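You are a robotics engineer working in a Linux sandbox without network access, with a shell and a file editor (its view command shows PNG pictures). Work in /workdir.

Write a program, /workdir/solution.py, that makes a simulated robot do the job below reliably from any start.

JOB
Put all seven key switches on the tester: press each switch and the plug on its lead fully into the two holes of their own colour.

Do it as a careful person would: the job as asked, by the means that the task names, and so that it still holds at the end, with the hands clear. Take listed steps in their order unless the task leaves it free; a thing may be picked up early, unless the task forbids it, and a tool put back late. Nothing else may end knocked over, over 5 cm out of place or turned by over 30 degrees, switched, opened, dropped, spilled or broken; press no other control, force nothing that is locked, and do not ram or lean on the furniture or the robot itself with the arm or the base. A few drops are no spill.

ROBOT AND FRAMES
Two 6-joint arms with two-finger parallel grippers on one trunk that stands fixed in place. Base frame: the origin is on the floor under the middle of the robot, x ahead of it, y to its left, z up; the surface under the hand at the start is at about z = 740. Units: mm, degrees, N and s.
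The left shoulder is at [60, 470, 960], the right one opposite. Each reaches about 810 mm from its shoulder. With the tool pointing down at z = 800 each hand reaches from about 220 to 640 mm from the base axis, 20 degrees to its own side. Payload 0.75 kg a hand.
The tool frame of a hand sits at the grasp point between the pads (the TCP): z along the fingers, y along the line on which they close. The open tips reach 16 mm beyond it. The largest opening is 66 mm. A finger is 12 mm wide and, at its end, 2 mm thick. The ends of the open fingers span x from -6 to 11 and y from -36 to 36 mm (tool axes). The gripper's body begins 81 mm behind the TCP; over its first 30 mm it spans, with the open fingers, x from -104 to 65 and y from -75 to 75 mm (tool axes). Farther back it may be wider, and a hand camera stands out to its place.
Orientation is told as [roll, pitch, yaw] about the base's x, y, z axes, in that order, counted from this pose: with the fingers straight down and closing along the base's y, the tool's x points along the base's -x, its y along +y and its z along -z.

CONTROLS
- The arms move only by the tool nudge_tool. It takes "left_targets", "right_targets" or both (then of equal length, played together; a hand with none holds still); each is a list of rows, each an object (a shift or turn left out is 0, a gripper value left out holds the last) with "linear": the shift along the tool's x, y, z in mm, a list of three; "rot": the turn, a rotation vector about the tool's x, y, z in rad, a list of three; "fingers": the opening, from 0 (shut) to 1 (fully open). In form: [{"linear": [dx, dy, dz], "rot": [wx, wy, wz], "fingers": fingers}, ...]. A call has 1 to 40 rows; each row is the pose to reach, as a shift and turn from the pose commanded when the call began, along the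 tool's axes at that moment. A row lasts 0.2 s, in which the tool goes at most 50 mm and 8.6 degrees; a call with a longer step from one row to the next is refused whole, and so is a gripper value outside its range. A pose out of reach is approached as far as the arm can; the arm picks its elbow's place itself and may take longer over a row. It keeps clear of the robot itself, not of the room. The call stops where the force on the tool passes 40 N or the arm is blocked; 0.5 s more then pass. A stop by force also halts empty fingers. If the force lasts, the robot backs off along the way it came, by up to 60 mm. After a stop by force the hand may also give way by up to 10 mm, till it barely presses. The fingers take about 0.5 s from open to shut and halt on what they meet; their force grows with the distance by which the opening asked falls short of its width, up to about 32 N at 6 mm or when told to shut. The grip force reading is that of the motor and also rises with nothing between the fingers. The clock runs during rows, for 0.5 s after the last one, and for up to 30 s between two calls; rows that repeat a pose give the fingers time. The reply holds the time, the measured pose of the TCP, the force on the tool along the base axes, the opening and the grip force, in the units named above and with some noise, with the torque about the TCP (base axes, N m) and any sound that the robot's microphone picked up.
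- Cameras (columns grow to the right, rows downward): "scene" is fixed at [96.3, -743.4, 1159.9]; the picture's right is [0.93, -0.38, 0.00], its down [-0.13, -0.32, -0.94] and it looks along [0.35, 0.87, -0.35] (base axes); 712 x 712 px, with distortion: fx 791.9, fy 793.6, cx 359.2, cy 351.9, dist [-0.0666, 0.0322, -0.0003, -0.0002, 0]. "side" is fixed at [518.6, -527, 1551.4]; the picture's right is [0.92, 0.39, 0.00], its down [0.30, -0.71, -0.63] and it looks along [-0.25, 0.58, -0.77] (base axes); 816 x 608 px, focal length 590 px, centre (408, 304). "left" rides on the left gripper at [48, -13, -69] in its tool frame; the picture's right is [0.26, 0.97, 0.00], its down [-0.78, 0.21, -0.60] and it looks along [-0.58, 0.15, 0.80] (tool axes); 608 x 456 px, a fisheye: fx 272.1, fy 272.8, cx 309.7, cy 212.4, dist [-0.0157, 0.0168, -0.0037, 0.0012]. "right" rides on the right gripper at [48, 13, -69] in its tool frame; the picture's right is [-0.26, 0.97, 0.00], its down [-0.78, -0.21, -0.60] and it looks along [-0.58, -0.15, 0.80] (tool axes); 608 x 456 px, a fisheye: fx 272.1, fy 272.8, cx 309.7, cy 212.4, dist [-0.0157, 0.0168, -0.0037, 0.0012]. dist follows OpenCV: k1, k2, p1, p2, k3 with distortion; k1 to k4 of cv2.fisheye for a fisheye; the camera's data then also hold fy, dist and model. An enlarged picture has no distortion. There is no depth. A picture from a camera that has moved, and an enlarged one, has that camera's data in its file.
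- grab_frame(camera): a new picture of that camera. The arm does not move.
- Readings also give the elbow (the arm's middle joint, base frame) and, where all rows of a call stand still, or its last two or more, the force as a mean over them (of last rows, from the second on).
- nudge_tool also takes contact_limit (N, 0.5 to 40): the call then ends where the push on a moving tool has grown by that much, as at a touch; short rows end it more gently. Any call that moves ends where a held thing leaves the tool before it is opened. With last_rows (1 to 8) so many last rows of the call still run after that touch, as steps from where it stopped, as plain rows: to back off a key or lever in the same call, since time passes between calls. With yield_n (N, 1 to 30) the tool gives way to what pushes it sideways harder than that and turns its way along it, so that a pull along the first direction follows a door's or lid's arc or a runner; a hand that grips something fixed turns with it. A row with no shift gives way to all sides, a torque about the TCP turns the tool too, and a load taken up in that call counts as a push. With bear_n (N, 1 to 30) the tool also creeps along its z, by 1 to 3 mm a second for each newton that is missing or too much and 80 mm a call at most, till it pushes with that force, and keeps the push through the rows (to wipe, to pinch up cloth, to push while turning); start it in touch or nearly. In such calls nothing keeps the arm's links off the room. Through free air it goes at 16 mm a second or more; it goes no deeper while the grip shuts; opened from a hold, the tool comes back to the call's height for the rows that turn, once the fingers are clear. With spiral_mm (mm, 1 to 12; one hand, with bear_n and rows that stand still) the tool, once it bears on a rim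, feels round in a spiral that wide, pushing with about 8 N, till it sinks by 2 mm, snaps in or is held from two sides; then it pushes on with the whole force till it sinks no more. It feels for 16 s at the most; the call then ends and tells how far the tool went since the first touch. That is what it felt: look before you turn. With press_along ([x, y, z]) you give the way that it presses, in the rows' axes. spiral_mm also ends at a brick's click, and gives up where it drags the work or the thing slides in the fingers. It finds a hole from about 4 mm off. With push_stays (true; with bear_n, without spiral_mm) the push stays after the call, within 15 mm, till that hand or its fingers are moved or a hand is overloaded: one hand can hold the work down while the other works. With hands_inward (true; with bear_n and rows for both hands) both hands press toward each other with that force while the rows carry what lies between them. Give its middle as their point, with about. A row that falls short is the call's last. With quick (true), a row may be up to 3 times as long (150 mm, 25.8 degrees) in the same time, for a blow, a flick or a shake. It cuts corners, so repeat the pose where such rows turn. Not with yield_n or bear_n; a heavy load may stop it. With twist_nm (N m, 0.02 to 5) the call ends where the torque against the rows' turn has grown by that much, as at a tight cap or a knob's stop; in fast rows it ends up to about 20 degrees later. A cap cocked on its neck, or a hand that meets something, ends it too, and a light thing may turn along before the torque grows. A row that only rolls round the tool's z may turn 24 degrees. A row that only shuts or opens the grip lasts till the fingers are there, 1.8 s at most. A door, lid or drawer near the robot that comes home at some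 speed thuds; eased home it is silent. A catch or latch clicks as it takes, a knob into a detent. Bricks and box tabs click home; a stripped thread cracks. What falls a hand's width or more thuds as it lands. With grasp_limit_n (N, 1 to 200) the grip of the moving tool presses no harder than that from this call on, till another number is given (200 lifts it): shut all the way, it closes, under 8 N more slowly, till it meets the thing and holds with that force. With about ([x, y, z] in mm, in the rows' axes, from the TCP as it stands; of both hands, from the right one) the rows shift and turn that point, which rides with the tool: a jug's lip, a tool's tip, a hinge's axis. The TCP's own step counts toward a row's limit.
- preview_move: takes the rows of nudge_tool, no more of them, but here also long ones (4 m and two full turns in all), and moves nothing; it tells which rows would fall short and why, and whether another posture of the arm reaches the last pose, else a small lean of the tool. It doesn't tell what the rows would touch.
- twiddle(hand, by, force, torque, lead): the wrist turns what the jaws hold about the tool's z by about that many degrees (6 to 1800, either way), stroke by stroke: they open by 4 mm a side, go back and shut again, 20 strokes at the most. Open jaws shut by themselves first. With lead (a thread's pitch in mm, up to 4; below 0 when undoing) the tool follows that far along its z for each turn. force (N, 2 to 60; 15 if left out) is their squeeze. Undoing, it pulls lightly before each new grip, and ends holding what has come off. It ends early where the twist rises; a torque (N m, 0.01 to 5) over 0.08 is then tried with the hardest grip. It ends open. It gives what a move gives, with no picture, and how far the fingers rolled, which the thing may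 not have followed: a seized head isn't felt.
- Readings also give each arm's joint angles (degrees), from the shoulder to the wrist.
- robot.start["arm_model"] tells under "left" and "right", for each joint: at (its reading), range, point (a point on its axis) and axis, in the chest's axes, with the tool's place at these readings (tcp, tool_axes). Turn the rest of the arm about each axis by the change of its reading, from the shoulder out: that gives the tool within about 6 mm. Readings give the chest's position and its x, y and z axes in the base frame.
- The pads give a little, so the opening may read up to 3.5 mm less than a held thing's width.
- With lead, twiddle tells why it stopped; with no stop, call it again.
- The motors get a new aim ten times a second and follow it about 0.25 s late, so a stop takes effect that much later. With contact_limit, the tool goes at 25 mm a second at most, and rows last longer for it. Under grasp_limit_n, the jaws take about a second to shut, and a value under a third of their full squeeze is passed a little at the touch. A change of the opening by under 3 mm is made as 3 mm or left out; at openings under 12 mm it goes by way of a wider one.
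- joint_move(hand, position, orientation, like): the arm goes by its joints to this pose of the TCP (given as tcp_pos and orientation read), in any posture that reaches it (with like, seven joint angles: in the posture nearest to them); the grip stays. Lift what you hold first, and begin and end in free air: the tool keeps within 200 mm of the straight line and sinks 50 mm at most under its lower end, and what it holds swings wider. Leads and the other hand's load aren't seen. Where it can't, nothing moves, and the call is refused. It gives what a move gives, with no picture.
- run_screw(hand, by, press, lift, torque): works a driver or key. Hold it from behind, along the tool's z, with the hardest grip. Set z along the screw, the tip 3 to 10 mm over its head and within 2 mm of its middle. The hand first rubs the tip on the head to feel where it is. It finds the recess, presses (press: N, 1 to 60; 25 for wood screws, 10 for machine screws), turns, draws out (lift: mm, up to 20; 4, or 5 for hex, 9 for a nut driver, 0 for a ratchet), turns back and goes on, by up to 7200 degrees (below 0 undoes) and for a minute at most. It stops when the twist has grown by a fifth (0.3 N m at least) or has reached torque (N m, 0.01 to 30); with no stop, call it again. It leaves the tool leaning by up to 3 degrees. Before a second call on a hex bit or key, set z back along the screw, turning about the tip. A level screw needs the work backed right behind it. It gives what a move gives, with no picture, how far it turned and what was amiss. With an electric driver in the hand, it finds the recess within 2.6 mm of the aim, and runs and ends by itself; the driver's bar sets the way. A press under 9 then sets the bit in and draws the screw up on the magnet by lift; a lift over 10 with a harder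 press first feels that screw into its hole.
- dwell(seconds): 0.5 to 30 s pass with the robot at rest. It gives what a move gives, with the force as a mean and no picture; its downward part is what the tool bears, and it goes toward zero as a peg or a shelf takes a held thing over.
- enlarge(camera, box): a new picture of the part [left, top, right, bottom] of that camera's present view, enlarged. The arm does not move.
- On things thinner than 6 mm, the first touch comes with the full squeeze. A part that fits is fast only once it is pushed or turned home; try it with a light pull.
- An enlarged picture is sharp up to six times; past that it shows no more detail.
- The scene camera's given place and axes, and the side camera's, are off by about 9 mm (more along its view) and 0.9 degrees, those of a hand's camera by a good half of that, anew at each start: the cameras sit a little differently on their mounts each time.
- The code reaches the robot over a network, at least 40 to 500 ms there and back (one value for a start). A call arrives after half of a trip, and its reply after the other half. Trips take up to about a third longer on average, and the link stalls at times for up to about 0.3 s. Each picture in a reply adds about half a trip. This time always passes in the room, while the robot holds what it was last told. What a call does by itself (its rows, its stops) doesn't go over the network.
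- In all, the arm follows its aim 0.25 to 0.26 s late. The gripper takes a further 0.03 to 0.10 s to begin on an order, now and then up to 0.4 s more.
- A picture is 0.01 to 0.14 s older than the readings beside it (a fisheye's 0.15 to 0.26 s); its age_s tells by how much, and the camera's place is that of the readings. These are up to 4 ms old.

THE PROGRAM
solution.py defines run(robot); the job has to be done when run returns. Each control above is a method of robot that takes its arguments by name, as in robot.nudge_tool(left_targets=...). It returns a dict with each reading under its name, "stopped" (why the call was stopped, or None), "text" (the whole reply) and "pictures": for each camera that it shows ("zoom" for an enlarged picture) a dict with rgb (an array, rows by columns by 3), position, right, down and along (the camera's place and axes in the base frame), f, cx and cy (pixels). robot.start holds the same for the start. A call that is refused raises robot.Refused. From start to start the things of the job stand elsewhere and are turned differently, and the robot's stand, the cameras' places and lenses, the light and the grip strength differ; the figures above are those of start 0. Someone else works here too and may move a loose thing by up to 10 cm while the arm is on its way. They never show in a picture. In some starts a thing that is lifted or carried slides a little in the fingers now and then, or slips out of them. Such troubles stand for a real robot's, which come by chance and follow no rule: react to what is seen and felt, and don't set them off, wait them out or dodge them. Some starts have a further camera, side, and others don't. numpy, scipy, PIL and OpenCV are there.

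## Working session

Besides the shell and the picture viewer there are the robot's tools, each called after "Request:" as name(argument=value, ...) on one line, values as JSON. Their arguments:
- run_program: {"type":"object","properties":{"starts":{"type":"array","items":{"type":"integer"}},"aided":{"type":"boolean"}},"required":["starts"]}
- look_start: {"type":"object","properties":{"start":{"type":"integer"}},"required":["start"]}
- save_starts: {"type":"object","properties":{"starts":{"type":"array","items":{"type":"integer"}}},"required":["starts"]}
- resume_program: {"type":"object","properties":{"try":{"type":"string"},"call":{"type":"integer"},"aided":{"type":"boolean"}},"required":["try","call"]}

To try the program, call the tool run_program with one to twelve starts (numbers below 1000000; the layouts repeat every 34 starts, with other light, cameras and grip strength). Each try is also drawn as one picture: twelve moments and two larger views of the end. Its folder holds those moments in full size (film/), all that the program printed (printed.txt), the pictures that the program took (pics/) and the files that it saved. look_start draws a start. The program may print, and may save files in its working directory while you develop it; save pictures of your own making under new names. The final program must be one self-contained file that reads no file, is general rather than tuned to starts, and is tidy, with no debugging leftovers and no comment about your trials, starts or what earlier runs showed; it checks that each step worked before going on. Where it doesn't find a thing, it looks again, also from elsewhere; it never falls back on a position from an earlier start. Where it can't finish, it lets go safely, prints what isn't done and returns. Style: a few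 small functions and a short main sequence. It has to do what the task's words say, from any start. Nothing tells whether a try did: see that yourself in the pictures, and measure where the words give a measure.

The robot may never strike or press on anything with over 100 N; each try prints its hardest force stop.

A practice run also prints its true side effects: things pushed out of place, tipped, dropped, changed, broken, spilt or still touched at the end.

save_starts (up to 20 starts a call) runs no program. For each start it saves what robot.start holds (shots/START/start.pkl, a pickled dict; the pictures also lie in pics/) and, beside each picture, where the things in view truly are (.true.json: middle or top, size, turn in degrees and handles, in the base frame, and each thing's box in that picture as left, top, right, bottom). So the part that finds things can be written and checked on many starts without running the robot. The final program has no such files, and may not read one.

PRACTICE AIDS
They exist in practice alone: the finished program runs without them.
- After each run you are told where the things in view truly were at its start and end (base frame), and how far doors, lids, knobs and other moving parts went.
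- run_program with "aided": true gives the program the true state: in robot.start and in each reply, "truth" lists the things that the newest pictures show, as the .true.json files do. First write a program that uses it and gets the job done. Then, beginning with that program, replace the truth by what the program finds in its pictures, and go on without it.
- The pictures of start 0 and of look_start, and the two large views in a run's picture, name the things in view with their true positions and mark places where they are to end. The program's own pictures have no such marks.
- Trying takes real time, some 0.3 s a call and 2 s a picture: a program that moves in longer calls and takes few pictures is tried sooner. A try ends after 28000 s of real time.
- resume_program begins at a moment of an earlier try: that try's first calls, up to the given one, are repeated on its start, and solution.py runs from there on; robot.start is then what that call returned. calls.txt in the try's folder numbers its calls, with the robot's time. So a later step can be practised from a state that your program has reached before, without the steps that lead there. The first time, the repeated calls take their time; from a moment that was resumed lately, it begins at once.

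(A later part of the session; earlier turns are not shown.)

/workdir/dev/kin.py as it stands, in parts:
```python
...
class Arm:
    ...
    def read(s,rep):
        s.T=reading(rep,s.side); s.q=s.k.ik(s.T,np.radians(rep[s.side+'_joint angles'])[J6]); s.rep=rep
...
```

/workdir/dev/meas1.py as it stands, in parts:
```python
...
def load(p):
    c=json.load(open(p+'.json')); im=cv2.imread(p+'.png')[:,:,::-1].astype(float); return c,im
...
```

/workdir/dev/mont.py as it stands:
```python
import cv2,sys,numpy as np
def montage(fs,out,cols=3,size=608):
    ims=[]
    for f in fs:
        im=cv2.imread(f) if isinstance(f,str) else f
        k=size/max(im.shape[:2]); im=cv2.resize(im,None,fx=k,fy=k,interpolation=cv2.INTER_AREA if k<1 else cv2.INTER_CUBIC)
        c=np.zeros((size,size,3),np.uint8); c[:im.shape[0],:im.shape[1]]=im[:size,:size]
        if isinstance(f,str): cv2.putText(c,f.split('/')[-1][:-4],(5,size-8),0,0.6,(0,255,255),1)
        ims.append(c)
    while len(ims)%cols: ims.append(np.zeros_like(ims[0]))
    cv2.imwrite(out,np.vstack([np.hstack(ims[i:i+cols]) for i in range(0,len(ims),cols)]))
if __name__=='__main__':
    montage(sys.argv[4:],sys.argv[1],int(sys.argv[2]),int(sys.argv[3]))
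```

```bash
cd /workdir; mkdir -p src; cat > src/a_geometry.py <<'EOF'
"""Put seven key switches, and the plugs on their leads, into the tester.

The hand cameras are calibrated on their own fingers and located on the tester's
panels; parts are fitted as solid models.  Poses are 4x4 matrices, in mm.
"""
import cv2
import numpy as np
from scipy.spatial import ConvexHull
from scipy.spatial.transform import Rotation

inv, norm = np.linalg.inv, np.linalg.norm
RANDOM = np.random.default_rng(0)


# ---------------------------------------------------------------- geometry

def pose(rotation=None, position=(0, 0, 0)):
    result = np.eye(4)
    result[:3, :3] = np.eye(3) if rotation is None else rotation
    result[:3, 3] = position
    return result


def shift(x=0., y=0., z=0.):
    return pose(None, (x, y, z))


def turn(axis, degrees):
    return pose(Rotation.from_euler(axis, degrees, degrees=True).as_matrix())


def flat(x, y, z, yaw):
    return shift(x, y, z) @ turn('z', yaw)


def heading(frame):
    return np.degrees(np.arctan2(frame[1, 0], frame[0, 0]))


def from_twist(twist):
    """Poses from rows of (shift in mm, rotation vector in degrees)."""
    twist = np.asarray(twist, float)
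    result = np.zeros(twist.shape[:-1] + (4, 4))
    result[..., :3, :3] = Rotation.from_rotvec(np.radians(twist[..., 3:])).as_matrix()
    result[..., :3, 3], result[..., 3, 3] = twist[..., :3], 1
    return result


def to_twist(frame):
    return np.r_[frame[:3, 3], np.degrees(Rotation.from_matrix(frame[:3, :3]).as_rotvec())]


def apply(frame, points):
    return np.asarray(points, float) @ np.swapaxes(frame[..., :3, :3], -1, -2) + frame[..., None, :3, 3]


def unit(vectors):
    return vectors / (norm(vectors, axis=-1, keepdims=True) + 1e-12)


def along(start, end, count, margin=.1):
    share = np.linspace(margin, 1 - margin, count)[:, None]
    return np.array(start, float) * (1 - share) + np.array(end, float) * share


def ramp(value, low, high):
    return np.clip((value - low) / (high - low), 0, 1)
EOF
cat > src/b_vision.py <<'EOF'


# ---------------------------------------------------------------- pictures and model fitting

HUES = {'red': (-16, 11), 'orange': (15, 36), 'yellow': (40, 70), 'green': (105, 160),
        'blue': (200, 238), 'purple': (252, 305)}


class View:
    """A hand camera's picture, with its lens and a few per-pixel measures."""

    def __init__(self, picture):
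        self.rgb = cv2.GaussianBlur(picture['rgb'].astype(np.float32), (0, 0), .7)
        self.focal = np.array([picture['f'], picture.get('fy', picture['f'])])
        self.lens = picture['dist'] if picture.get('model') == 'fisheye' else None
        self.centre = np.array([picture['cx'], picture['cy']]) - .5
        self.given = pose(Rotation.from_matrix(
            np.array([picture['right'], picture['down'], picture['along']]).T).as_matrix(), picture['position'])
        self.hue, self.saturation, self.value = cv2.split(cv2.cvtColor(self.rgb, cv2.COLOR_RGB2HSV))
        self.grey = ramp(-self.saturation, -.36, -.22)
        self.tints = {}

    def tint(self, colour):
        """How much each pixel looks like that colour, from 0 to 1."""
        if colour not in self.tints:
            if colour == 'white':
                self.tints[colour] = self.grey * ramp(self.value, 110, 170)
            else:
                low, high = HUES[colour]
                off = np.abs((self.hue - (low + high) / 2 + 180) % 360 - 180) - (high - low) / 2
                self.tints[colour] = (ramp(-off, -4, 0) * ramp(self.saturation, .25, .42)
                                      * ramp(self.saturation * self.value, 14, 30))
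        return self.tints[colour]

    def project(self, points):
        """Pixels of points in camera axes; those that the lens cannot see land far outside."""
        radius = np.hypot(points[..., 0], points[..., 1]) + 1e-9
        angle = np.arctan2(radius, points[..., 2])
        if self.lens is None:
            bent = np.tan(np.minimum(angle, 1.5))
        else:
            square, k = angle ** 2, self.lens
            bent = angle * (1 + square * (k[0] + square * (k[1] + square * (k[2] + square * k[3]))))
            bent = np.where(angle > 1.1, bent + 3, bent)
        return points[..., :2] * (bent / radius)[..., None] * self.focal + self.centre

    def rays(self, pixels):
        plane = (np.asarray(pixels, float) - self.centre) / self.focal
        bent = norm(plane, axis=-1, keepdims=True) + 1e-9
        angle = np.arctan(bent)
        if self.lens is not None:
            table = np.linspace(0, 1.5, 100)
            angle = np.interp(bent, table * np.polyval(np.r_[self.lens[::-1], 1], table ** 2), table)
        return np.concatenate([plane / bent * np.sin(angle), np.cos(angle)], -1)

    def inside(self, pixels, margin=2):
        return ((pixels >= margin) & (pixels < np.array(self.value.shape[::-1]) - 1 - margin)).all(-1)


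def sample(image, pixels):
    grid = pixels.astype(np.float32).reshape(-1, pixels.shape[-2], 2)
    return cv2.remap(image, grid, None, cv2.INTER_LINEAR).reshape(pixels.shape[:-1] + image.shape[2:])


def search(score, start, spread, rounds=7, count=300):
    """Cross-entropy search for the pose, near start, that scores best."""
    spread = np.asarray(spread, float)
    mean, cover, best = np.zeros(6), np.eye(6), (-np.inf, start)
    for _ in range(rounds):
        tries = mean + RANDOM.standard_normal((count, 6)) @ np.linalg.cholesky(cover + 1e-6 * np.eye(6)).T
        tries[0] = mean
        poses = start @ from_twist(tries * spread)
        scores = score(poses) - .002 * (tries ** 2).sum(1)
        order = np.argsort(-scores)[:count // 10]
        if scores[order[0]] > best[0]:
            best = scores[order[0]], poses[order[0]]
        mean, cover = tries[order].mean(0), .8 * np.cov(tries[order].T) + .2 * cover
    return best[1], best[0]


def find_edges(view, frame, outline, reach):
    """Where the picture shows the edges of an outline: points, pixels, normals and strengths.

    An outline lists (points, tangents, outward directions, judge); the judge rates the step from
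    the pixels just inside an edge to those just outside it.
    """
    gap, offsets, found = 2, np.arange(-reach, reach + .1, .5), []
    for points, tangents, outward, judge in outline:
        pixels = view.project(apply(frame, points))
        ahead = unit(view.project(apply(frame, points + .1 * tangents)) - pixels)
        normals = ahead[:, ::-1] * [1, -1]
        normals *= np.sign(((view.project(apply(frame, points + .1 * outward)) - pixels) * normals).sum(1))[:, None]
        seen = view.inside(pixels, reach + gap)
        if not seen.any():
            continue
        points, pixels, normals = points[seen], pixels[seen], normals[seen]
        line = pixels[:, None] + offsets[:, None] * normals[:, None]
        inner, outer = line - gap * normals[:, None], line + gap * normals[:, None]
        rating = judge(inner, outer)
        step = norm(sample(view.rgb, line - normals[:, None]) - sample(view.rgb, line + normals[:, None]), axis=-1)
        pick = np.argmax(rating * np.sqrt(step) * (1 - .4 * (offsets / reach) ** 2), 1)
        rows = np.arange(len(pick))
        spot = line[rows, pick]
        for _ in range(2):
            colours = sample(view.rgb, spot[:, None] + np.linspace(-2.5, 2.5, 11)[:, None] * normals[:, None])
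            across = colours[:, 0] - colours[:, -1]
            share = ((colours - colours[:, -1:]) * across[:, None]).sum(-1) / ((across ** 2).sum(-1)[:, None] + 1e-6)
            spot = spot + np.clip((share[:, 1:-1].sum(1) + .5) * .5 - 2.5, -1, 1)[:, None] * normals
        found.append((points, spot, normals, rating[rows, pick]))
    return [np.concatenate(column) for column in zip(*found)] if found else None


def refine(view, start, prior, spread, outline, reaches):
    """Fit a pose (model to camera) to the picture's edges; gives it and the share of edges that agree."""
    twist, nudges, agree = to_twist(inv(prior) @ start), np.vstack([np.zeros(6), 1e-3 * np.eye(6)]), 0.
    stiffness = np.diag(1 / np.asarray(spread, float) ** 2)
    for reach in reaches:
        frame = prior @ from_twist(twist)
        edges = find_edges(view, frame, outline(frame), reach)
        if edges is None:
            return frame, 0.
        points, spots, normals, strength = edges
        for width in np.array([1.5, 1, .7, .5, .4]) * max(reach, 3):
            misses = ((view.project(apply(prior @ from_twist(twist + nudges), points)) - spots) * normals).sum(-1)
            slopes = (misses[1:] - misses[0]).T / 1e-3
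            trust = strength * np.clip(1 - (misses[0] / width) ** 2, 0, 1) ** 2
            weighted = slopes.T * trust / max(1, reach / 3) ** 2
            twist = twist - np.linalg.solve(weighted @ slopes + stiffness, weighted @ misses[0] + stiffness @ twist)
        agree = (np.minimum(1, 2 * strength) * (np.abs(misses[0]) < 1.2)).mean()
    return prior @ from_twist(twist), agree


def straight(start, end, outward, count, judge, margin=.1):
    points = along(start, end, count, margin)
    return (points, np.broadcast_to(unit(points[-1] - points[0]), points.shape),
            np.broadcast_to(np.array(outward, float), points.shape), judge)
EOF
cat > src/c_fingers.py <<'EOF'


# ---------------------------------------------------------------- the fingers

# Corners of a finger in tool axes, with y counted outward from the gap.
FINGER = {'heel': (6.1, 0, 16.2), 'toe': (-3.6, 0, 16), 'outer heel': (6.1, 1.2, 16.2), 'outer toe': (-3.6, 1.2, 16),
          'back': (17.3, 5.9, -37.7), 'outer back': (17.6, 24.4, -37.7),
          'front': (-22.9, 5.4, -37.7), 'outer front': (-22.9, 24.4, -37.7)}


def finger(side, opening):
    return {name: np.array([x, side * (y + opening / 2), z]) for name, (x, y, z) in FINGER.items()}


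def fit_fingers(view, mount, opening):
    """The camera's true pose in tool axes, from the outline of the open fingers."""
    shade = np.log(view.value + 12)

    def judge(inner, outer):
        return ramp(sample(shade, outer) - sample(shade, inner), .1, .8) * ramp(-sample(view.value, inner), -110, -60)

    outline = []
    for side in (-1, 1):
        at = finger(side, opening)
        outline += [straight(at['heel'], at['toe'], (0, 0, 1), 12, judge),
                    straight(at['toe'], at['front'], (-1, 0, 0), 24, judge, .04),
                    straight(at['outer heel'], (at['outer heel'] + at['outer back']) / 2, (0, side, 1), 20, judge, .04)]
    points, outward = (np.concatenate([edge[i] for edge in outline]) for i in (0, 2))

    def score(poses):
        return judge(view.project(apply(poses, points - 1.5 * outward)),
                     view.project(apply(poses, points + 1.5 * outward))).mean(1)

    rough = max((search(score, inv(mount), (5, 5, 5, .1, .1, .1), count=600) for _ in range(3)), key=lambda r: r[1])[0]
    frame, agree = refine(view, rough, inv(mount), (6, 6, 6, .6, .6, .6), lambda _: outline, (10, 6, 3, 3))
    return inv(frame), agree


def hidden_by_fingers(points, eye, opening):
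    """Which points a finger hides from the eye (all in tool axes)."""
    hidden = np.zeros(len(points), bool)
    sight = points[:, None] + np.linspace(.02, .8, 27)[:, None] * (eye - points)[:, None]
    for side in (-1, 1):
        planes = ConvexHull(np.array(list(finger(side, opening).values()))).equations
        hidden |= ((sight @ planes[:, :3].T + planes[:, 3]).max(-1) < .1).any(1)
    return hidden
EOF
cat > dev/t_fing.py <<'EOF'
import sys,pickle,time; sys.path.insert(0,'dev')
exec(''.join(open(f'src/{n}.py').read() for n in('a_geometry','b_vision','c_fingers')))
np.set_printoptions(precision=2,suppress=True,linewidth=200)
def reading(rep,side): return pose(Rotation.from_euler('xyz',rep[side+'_orientation'],degrees=True).as_matrix()@np.diag([-1,1,-1]),rep[side+'_tcp_pos'])
def off(m,nom): return np.r_[m[:3,3]-nom[:3,3],to_twist(m@inv(nom))[3:]]
for s in (0,4,8,17,23,31):
    start,log=pickle.load(open(f'runs/008_start{s}/log.pkl','rb'))
    for side in('right','left'):
        nom=inv(reading(start,side))@View(start['pictures'][side]).given
        P=[l for l in log if 'pic' in l and l['side']==side]
        for i in (0,4,8,9):
            l=P[i];v=View(l['pic']);t=time.time();m,a=fit_fingers(v,nom,l['rep'][side+'_opening'])
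            print(s,side,i,off(m,nom),'%.2f'%a,end=' | ' if i!=9 else '\n') if i in(0,8) else print(off(m,nom)[:3],'%.2f'%a,end=' | ' if i!=9 else '\n')
O=[]
for s in range(34):
    start=pickle.load(open(f'shots/{s}/start.pkl','rb'))
    for side in('right','left'):
        v=View(start['pictures'][side]);nom=inv(reading(start,side))@v.given
        m,a=fit_fingers(v,nom,start[side+'_opening']);O.append(np.r_[off(m,nom),a])
O=np.array(O);print(O[::2].mean(0),O[1::2].mean(0),O.std(0),np.sort(O[:,6])[:10],np.abs(O).max(0))
EOF
python3 dev/t_fing.py
```

```text
0 right 0 [ 3.96  5.7  -5.68  0.52 -0.32  0.15] 0.98 | [ 4.    5.71 -5.64] 1.00 | 0 right 8 [ 4.26  5.9  -5.59  0.59 -0.53  0.24] 0.97 | [ 3.87  6.44 -6.52] 0.84
0 left 0 [ 2.29  3.94 -2.1  -0.61 -0.11  0.06] 0.98 | [ 2.24  3.89 -2.13] 1.00 | 0 left 8 [ 2.34  3.79 -2.22 -0.59 -0.12 -0.01] 0.94 | [ 2.27  3.23 -2.65] 0.96
4 right 0 [-0.14  1.45  0.04  0.53 -0.58  0.13] 1.00 | [-0.21  1.61  0.02] 1.00 | 4 right 8 [ 0.06  1.54  0.    0.52 -0.7   0.24] 0.99 | [-0.24  2.12 -0.39] 0.92
4 left 0 [-5.06 -0.95  7.99  0.38 -0.18 -0.15] 0.92 | [-5.09 -1.01  7.96] 0.97 | 4 left 8 [-4.77 -1.48  8.34  0.2  -0.5  -0.38] 0.87 | [-5.26 -1.59  7.58] 0.93
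8 right 0 [-8.41  2.32  1.78  0.17 -0.33 -0.01] 0.99 | [-8.37  2.38  1.91] 0.98 | 8 right 8 [-8.18  2.56  1.82  0.24 -0.52  0.11] 0.99 | [-8.14  2.71  1.3 ] 0.90
8 left 0 [ 3.61  2.17 -4.39 -0.29 -0.27 -0.05] 0.93 | [ 3.49  2.11 -4.63] 0.94 | 8 left 8 [ 3.83  1.94 -4.21 -0.3  -0.43 -0.16] 0.95 | [ 3.57  1.24 -5.25] 0.97
17 right 0 [ 1.2   4.08  4.2   0.53 -0.34  0.11] 1.00 | [1.17 4.19 4.17] 0.98 | 17 right 8 [ 1.5   4.4   4.46  0.63 -0.62  0.28] 1.00 | [0.43 0.67 7.38] 0.85
17 left 0 [ 1.09 -3.11 -3.62  0.11 -0.31 -0.24] 0.96 | [ 1.04 -3.11 -3.59] 0.97 | 17 left 8 [ 1.27 -3.37 -3.37  0.11 -0.48 -0.37] 1.00 | [-0.15  0.36  0.49] 0.86
23 right 0 [-4.83  2.39  2.07  0.34 -0.05 -0.07] 1.00 | [-4.91  2.55  2.11] 0.97 | 23 right 8 [-4.53  2.77  2.24  0.47 -0.31  0.11] 1.00 | [-5.95 -0.81  6.06] 0.85
23 left 0 [-6.53  1.9   7.94 -0.82 -0.57  0.2 ] 0.99 | [-6.52  1.8   7.88] 0.97 | 23 left 8 [-6.96  2.89  7.62 -0.2  -0.24  0.33] 0.88 | [-6.35  1.23  7.09] 0.98
31 right 0 [-3.2  -4.14 -5.86  0.63 -0.3  -0.34] 1.00 | [-3.21 -3.9  -5.83] 1.00 | 31 right 8 [-2.75 -3.82 -5.87  0.78 -0.59 -0.24] 0.99 | [-2.98 -3.51 -6.33] 0.98
31 left 0 [ 3.32 -0.58 -3.69 -0.34 -0.32  0.13] 0.99 | [ 3.33 -0.56 -3.66] 0.98 | 31 left 8 [ 3.58 -0.87 -3.43 -0.4  -0.55  0.03] 0.92 | [1.38 3.94 1.96] 0.82
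[-2.56  1.53  0.33  0.19 -0.24  0.13  0.99] [-2.42 -0.04  1.48 -0.25 -0.39 -0.16  0.96] [4.9  3.8  5.67 0.37 0.27 0.33 0.04] [0.78 0.86 0.91 0.92 0.92 0.94 0.94 0.94 0.95 0.95] [15.1   9.85 11.72  0.84  0.9   1.09  1.  ]
```

```bash
cd /workdir; python3 - <<'EOF'
s=open('src/c_fingers.py').read()
a=s.index("FINGER = {");b=s.index("def finger")
s=s[:a]+"""FINGER = {'heel': (8.5, 0, 15.7), 'toe': (-1.2, 0, 15.5), 'outer heel': (8.5, 1.2, 15.7), 'outer toe': (-1.2, 1.2, 15.5),
          'back': (19.7, 5.9, -38.2), 'outer back': (20, 24.4, -38.2),
          'front': (-20.5, 5.4, -38.2), 'outer front': (-20.5, 24.4, -38.2)}


"""+s[b:]
open('src/c_fingers.py','w').write(s)
EOF
cat > src/d_tester.py <<'EOF'


# ---------------------------------------------------------------- the tester
# Its frame lies in the middle of its face, at the height of the holes: x into the face, y to the left, z up.

STATIONS = dict(zip(('red', 'white', 'green', 'orange', 'blue', 'yellow', 'purple'), np.arange(3, -4, -1) * 84.))
HOLE_SIDE = {'switch': 20., 'plug': -20.}
HOLE_RADIUS = {'switch': 6.4, 'plug': 3.15}
PANEL = dict(half=39.1, low=-25., high=25.4, top=35., near=5., far=25., strip=39.)
TABLE, HOLE_HEIGHT = 740., 35.


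def tester_outline(view, keep=None):
    """The borders of the coloured panels and labels, and the holes; keep picks the points to use."""
    size, outline = PANEL, []
    for colour, y in STATIONS.items():
        tint = view.grey if colour == 'white' else view.tint(colour)

        def border(inner, outer, tint=tint):
            lit = sample(view.value, outer) / (sample(view.value, inner) + 1)
            return sample(tint, inner) * sample(view.grey, outer) * ramp(lit, .45, .6)

        def faint(inner, outer):
            lit = sample(view.value, outer) / (sample(view.value, inner) + 1)
            return .5 * sample(view.grey, inner) * sample(view.grey, outer) * ramp(-lit, -.99, -.94) * ramp(lit, .7, .8)

        def rim(inner, outer, tint=tint):
            lit = sample(view.value, outer + (outer - inner) * .7) / (sample(view.value, inner) + 1)
            return ramp(lit, 1.5, 2.2) * sample(tint, outer + (outer - inner) * .7)

        judge, half = faint if colour == 'white' else border, size['half']
        for sign, z in ((-1, size['low']), (1, size['high'])):
            outline += [straight((0, y - half, z), (0, y + half, z), (0, 0, sign), 18, judge, .04),
                        straight((0, y + sign * half, size['low']), (0, y + sign * half, size['high']),
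                                 (0, sign, 0), 14, judge, .06)]
        if colour != 'white':
            for sign, x in ((-1, size['near']), (1, size['far'])):
                outline.append(straight((x, y - 35, size['top']), (x, y + 35, size['top']), (sign, 0, 0), 6, border))
        angles = np.linspace(0, 2 * np.pi, 10, endpoint=False)
        ring = np.c_[0 * angles, np.cos(angles), np.sin(angles)]
        for kind, radius in HOLE_RADIUS.items():
            outline.append(([0, y + HOLE_SIDE[kind], 0] + radius * ring, np.cross(ring, [1, 0, 0]), ring, rim))
    if keep is None:
        return outline
    return [(p[k], t[k], o[k], judge) for p, t, o, judge in outline for k in [keep(p)] if k.any()]


def tester_score(view, poses):
    """How well the panels' colours are where each of these poses (tester to camera) puts them."""
    on = np.array([(0, y, z) for y in (-35, -10, 10, 35) for z in (-20, 20)]
                  + [(15, y, PANEL['top']) for y in (-34, 0, 34)])
    off = np.array([(0, y, z) for y in (-44, 44) for z in (-12, 12)] + [(0, y, z) for y in (-20, 20) for z in (-30, 30)]
                   + [(32, 0, PANEL['top'])])
    total = 0
    for colour, y in STATIONS.items():
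        if colour != 'white':
            seen = sample(view.tint(colour), view.project(apply(poses, np.vstack([on, off]) + [0, y, 0])))
            total = total + (seen[:, :len(on)].sum(1) - seen[:, len(on):].sum(1)) / len(on)
    return total / 2
EOF
cat > dev/t_test.py <<'EOF'
import sys,pickle,time; sys.path.insert(0,'dev')
exec(''.join(open(f'src/{n}.py').read() for n in('a_geometry','b_vision','c_fingers','d_tester')))
import mont
np.set_printoptions(precision=2,suppress=True,linewidth=200)
def reading(rep,side): return pose(Rotation.from_euler('xyz',rep[side+'_orientation'],degrees=True).as_matrix()@np.diag([-1,1,-1]),rep[side+'_tcp_pos'])
def draw(v,T,outline):
    im=cv2.resize(v.rgb[:,:,::-1].astype(np.uint8),None,fx=2,fy=2)
    for p,_,_,_ in outline:
        for u in v.project(apply(T,p)):
            if v.inside(u): cv2.circle(im,tuple(np.round((u*2+.5)*16).astype(int).tolist()),20,(255,255,0),-1,cv2.LINE_AA,4)
    return im
out=[];ims=[]
for s in (0,4,8,17,23,31):
    start,log=pickle.load(open(f'runs/008_start{s}/log.pkl','rb'))
    for side in('right','left'):
        v=View(start['pictures'][side]);nom=inv(reading(start,side))@v.given
        mount,_=fit_fingers(v,nom,66)
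        P=[l for l in log if 'pic' in l and l['side']==side]
        W=None
        for i in (2,1,3,4,5,6,7,8):
            l=P[i];v=View(l['pic']);t=time.time();tool=v.given@inv(nom);cam=tool@mount
            if W is None:
                G=np.array([flat(x,y,775,a) for x in np.arange(380,620,8) for y in np.arange(-200,200,10) for a in np.arange(-12,13,3)])
                W=G[np.argmax(tester_score(v,inv(cam)@G))]
            T0=inv(cam)@W; piv=pose(None,inv(W)[:3]@tool[:,3])
            T,sc=search(lambda p:tester_score(v,p@inv(piv)),T0@piv,(8,8,8,2,2,2));T=T@inv(piv)
            ol=tester_outline(v)
            T,a=refine(v,T,T,(20,20,20,5,5,5),lambda _:ol,(8,5,3,3))
            W=cam@T
            print(s,side,i,'%.2f %.2f'%(sc,a),to_twist(W),'%.1fs'%(time.time()-t))
            out.append((s,side,i,l['pic'],T,tool,mount,l['rep']))
            if i==3: ims.append(draw(v,T,ol))
pickle.dump(out,open('tmp/tfits.pkl','wb'))
mont.montage(ims[:4],'tmp/a.png',2,900)
EOF
python3 dev/t_test.py | awk 'NR<=16 || NR%3==0'
```

```text
0 right 2 2.12 0.79 [521.04  84.11 778.92  -0.38  -0.57   5.81] 0.3s
0 right 1 0.98 0.41 [515.27  84.38 778.23  -0.42  -1.02   5.61] 0.1s
0 right 3 1.73 0.63 [521.72  86.16 779.38  -0.66  -0.41   5.66] 0.1s
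0 right 4 1.17 0.34 [517.71  85.93 777.44  -0.73  -0.75   5.5 ] 0.1s
0 right 5 0.95 0.52 [517.38  86.58 777.47  -0.43  -0.17   5.93] 0.1s
0 right 6 0.75 0.48 [513.58  85.73 773.85  -0.82  -0.51   5.63] 0.1s
0 right 7 1.69 0.70 [518.48  85.15 776.89  -0.71  -0.37   5.83] 0.1s
0 right 8 1.09 0.67 [519.72  83.02 777.95  -0.49  -0.46   5.81] 0.1s
0 left 2 1.76 0.52 [531.8   79.44 781.88   2.17  -2.85   1.68] 0.3s
0 left 1 1.19 0.48 [521.03  79.81 774.86   1.99  -2.2    1.45] 0.1s
0 left 3 1.36 0.44 [531.68  73.63 786.26   2.25  -2.75   1.52] 0.1s
0 left 4 1.43 0.68 [525.38  73.13 779.24   2.32  -2.16   1.22] 0.1s
0 left 5 1.70 0.50 [524.02  73.46 778.97   1.86  -2.22   1.06] 0.1s
0 left 6 1.32 0.63 [517.61  72.9  774.12   2.31  -1.83   1.19] 0.1s
0 left 7 1.68 0.53 [526.7   74.28 780.7    2.29  -2.39   1.3 ] 0.1s
0 left 8 1.04 0.62 [527.55  81.38 778.23   2.18  -1.88   1.6 ] 0.1s
4 right 1 1.88 0.87 [412.83   4.36 792.68   3.7   -0.88   6.18] 0.1s
4 right 5 1.73 0.88 [409.91  -2.87 780.62   2.66   0.85   5.88] 0.1s
4 right 8 0.82 0.77 [408.56   2.36 788.81   2.76   0.07   6.51] 0.1s
4 left 3 2.18 0.74 [426.86  -7.64 782.84   6.71  -3.74  -0.12] 0.1s
4 left 6 0.90 0.98 [392.63  -2.76 747.9    7.12  -2.35  -1.28] 0.1s
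8 right 2 1.74 0.48 [517.13  -1.92 784.22   1.44  -2.29   0.8 ] 0.3s
8 right 4 1.58 0.44 [509.89  -1.5  785.01   1.92  -1.13   1.73] 0.1s
8 right 7 1.40 0.51 [511.65  -0.48 783.15   1.73  -1.23   1.37] 0.1s
8 left 1 1.00 0.50 [515.6  -11.19 778.61  -1.03   1.34   1.58] 0.1s
8 left 5 1.29 0.46 [520.42  -3.68 775.05  -0.36   1.39   2.2 ] 0.1s
8 left 8 0.77 0.71 [515.37  -8.41 776.89  -0.57   1.81   1.46] 0.1s
17 right 3 1.87 0.63 [482.36 -28.75 780.32  -3.96  -1.18  -4.41] 0.1s
17 right 6 1.95 0.86 [475.09 -28.76 761.77  -4.17  -1.37  -4.1 ] 0.1s
17 left 2 2.41 0.89 [471.1  -11.82 772.52  -1.21   2.36  -3.06] 0.3s
17 left 4 1.16 0.78 [483.05  -0.43 771.54  -0.62   2.07  -1.67] 0.1s
17 left 7 1.65 0.73 [482.16  -2.36 771.96  -0.91   2.06  -1.72] 0.1s
23 right 1 1.95 0.78 [426.88  15.79 769.79  -1.25   1.16  -0.04] 0.1s
23 right 5 1.72 0.88 [437.44  12.63 768.56  -2.71   0.57  -0.94] 0.1s
23 right 8 0.89 0.79 [431.04  14.6  777.64  -2.33   0.75  -0.52] 0.1s
23 left 3 1.95 0.72 [431.96  20.68 780.1    0.74   0.02  -2.52] 0.1s
23 left 6 1.08 0.88 [424.44  21.88 774.63   0.86  -0.31  -2.44] 0.1s
31 right 2 1.27 0.43 [550.05  97.96 784.55   2.27  -0.37  -0.96] 0.3s
31 right 4 1.54 0.56 [553.08  92.81 785.55   2.32  -0.47  -1.5 ] 0.1s
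31 right 7 0.99 0.39 [548.8   94.98 785.6    2.61  -0.09  -0.66] 0.1s
31 left 1 1.06 0.42 [550.71 100.15 777.23   0.46  -0.84   1.25] 0.1s
31 left 5 1.57 0.51 [550.27 100.88 777.54   0.48  -0.72   1.56] 0.1s
31 left 8 1.05 0.61 [549.61 100.05 776.82   0.55  -0.55   1.45] 0.1s
```

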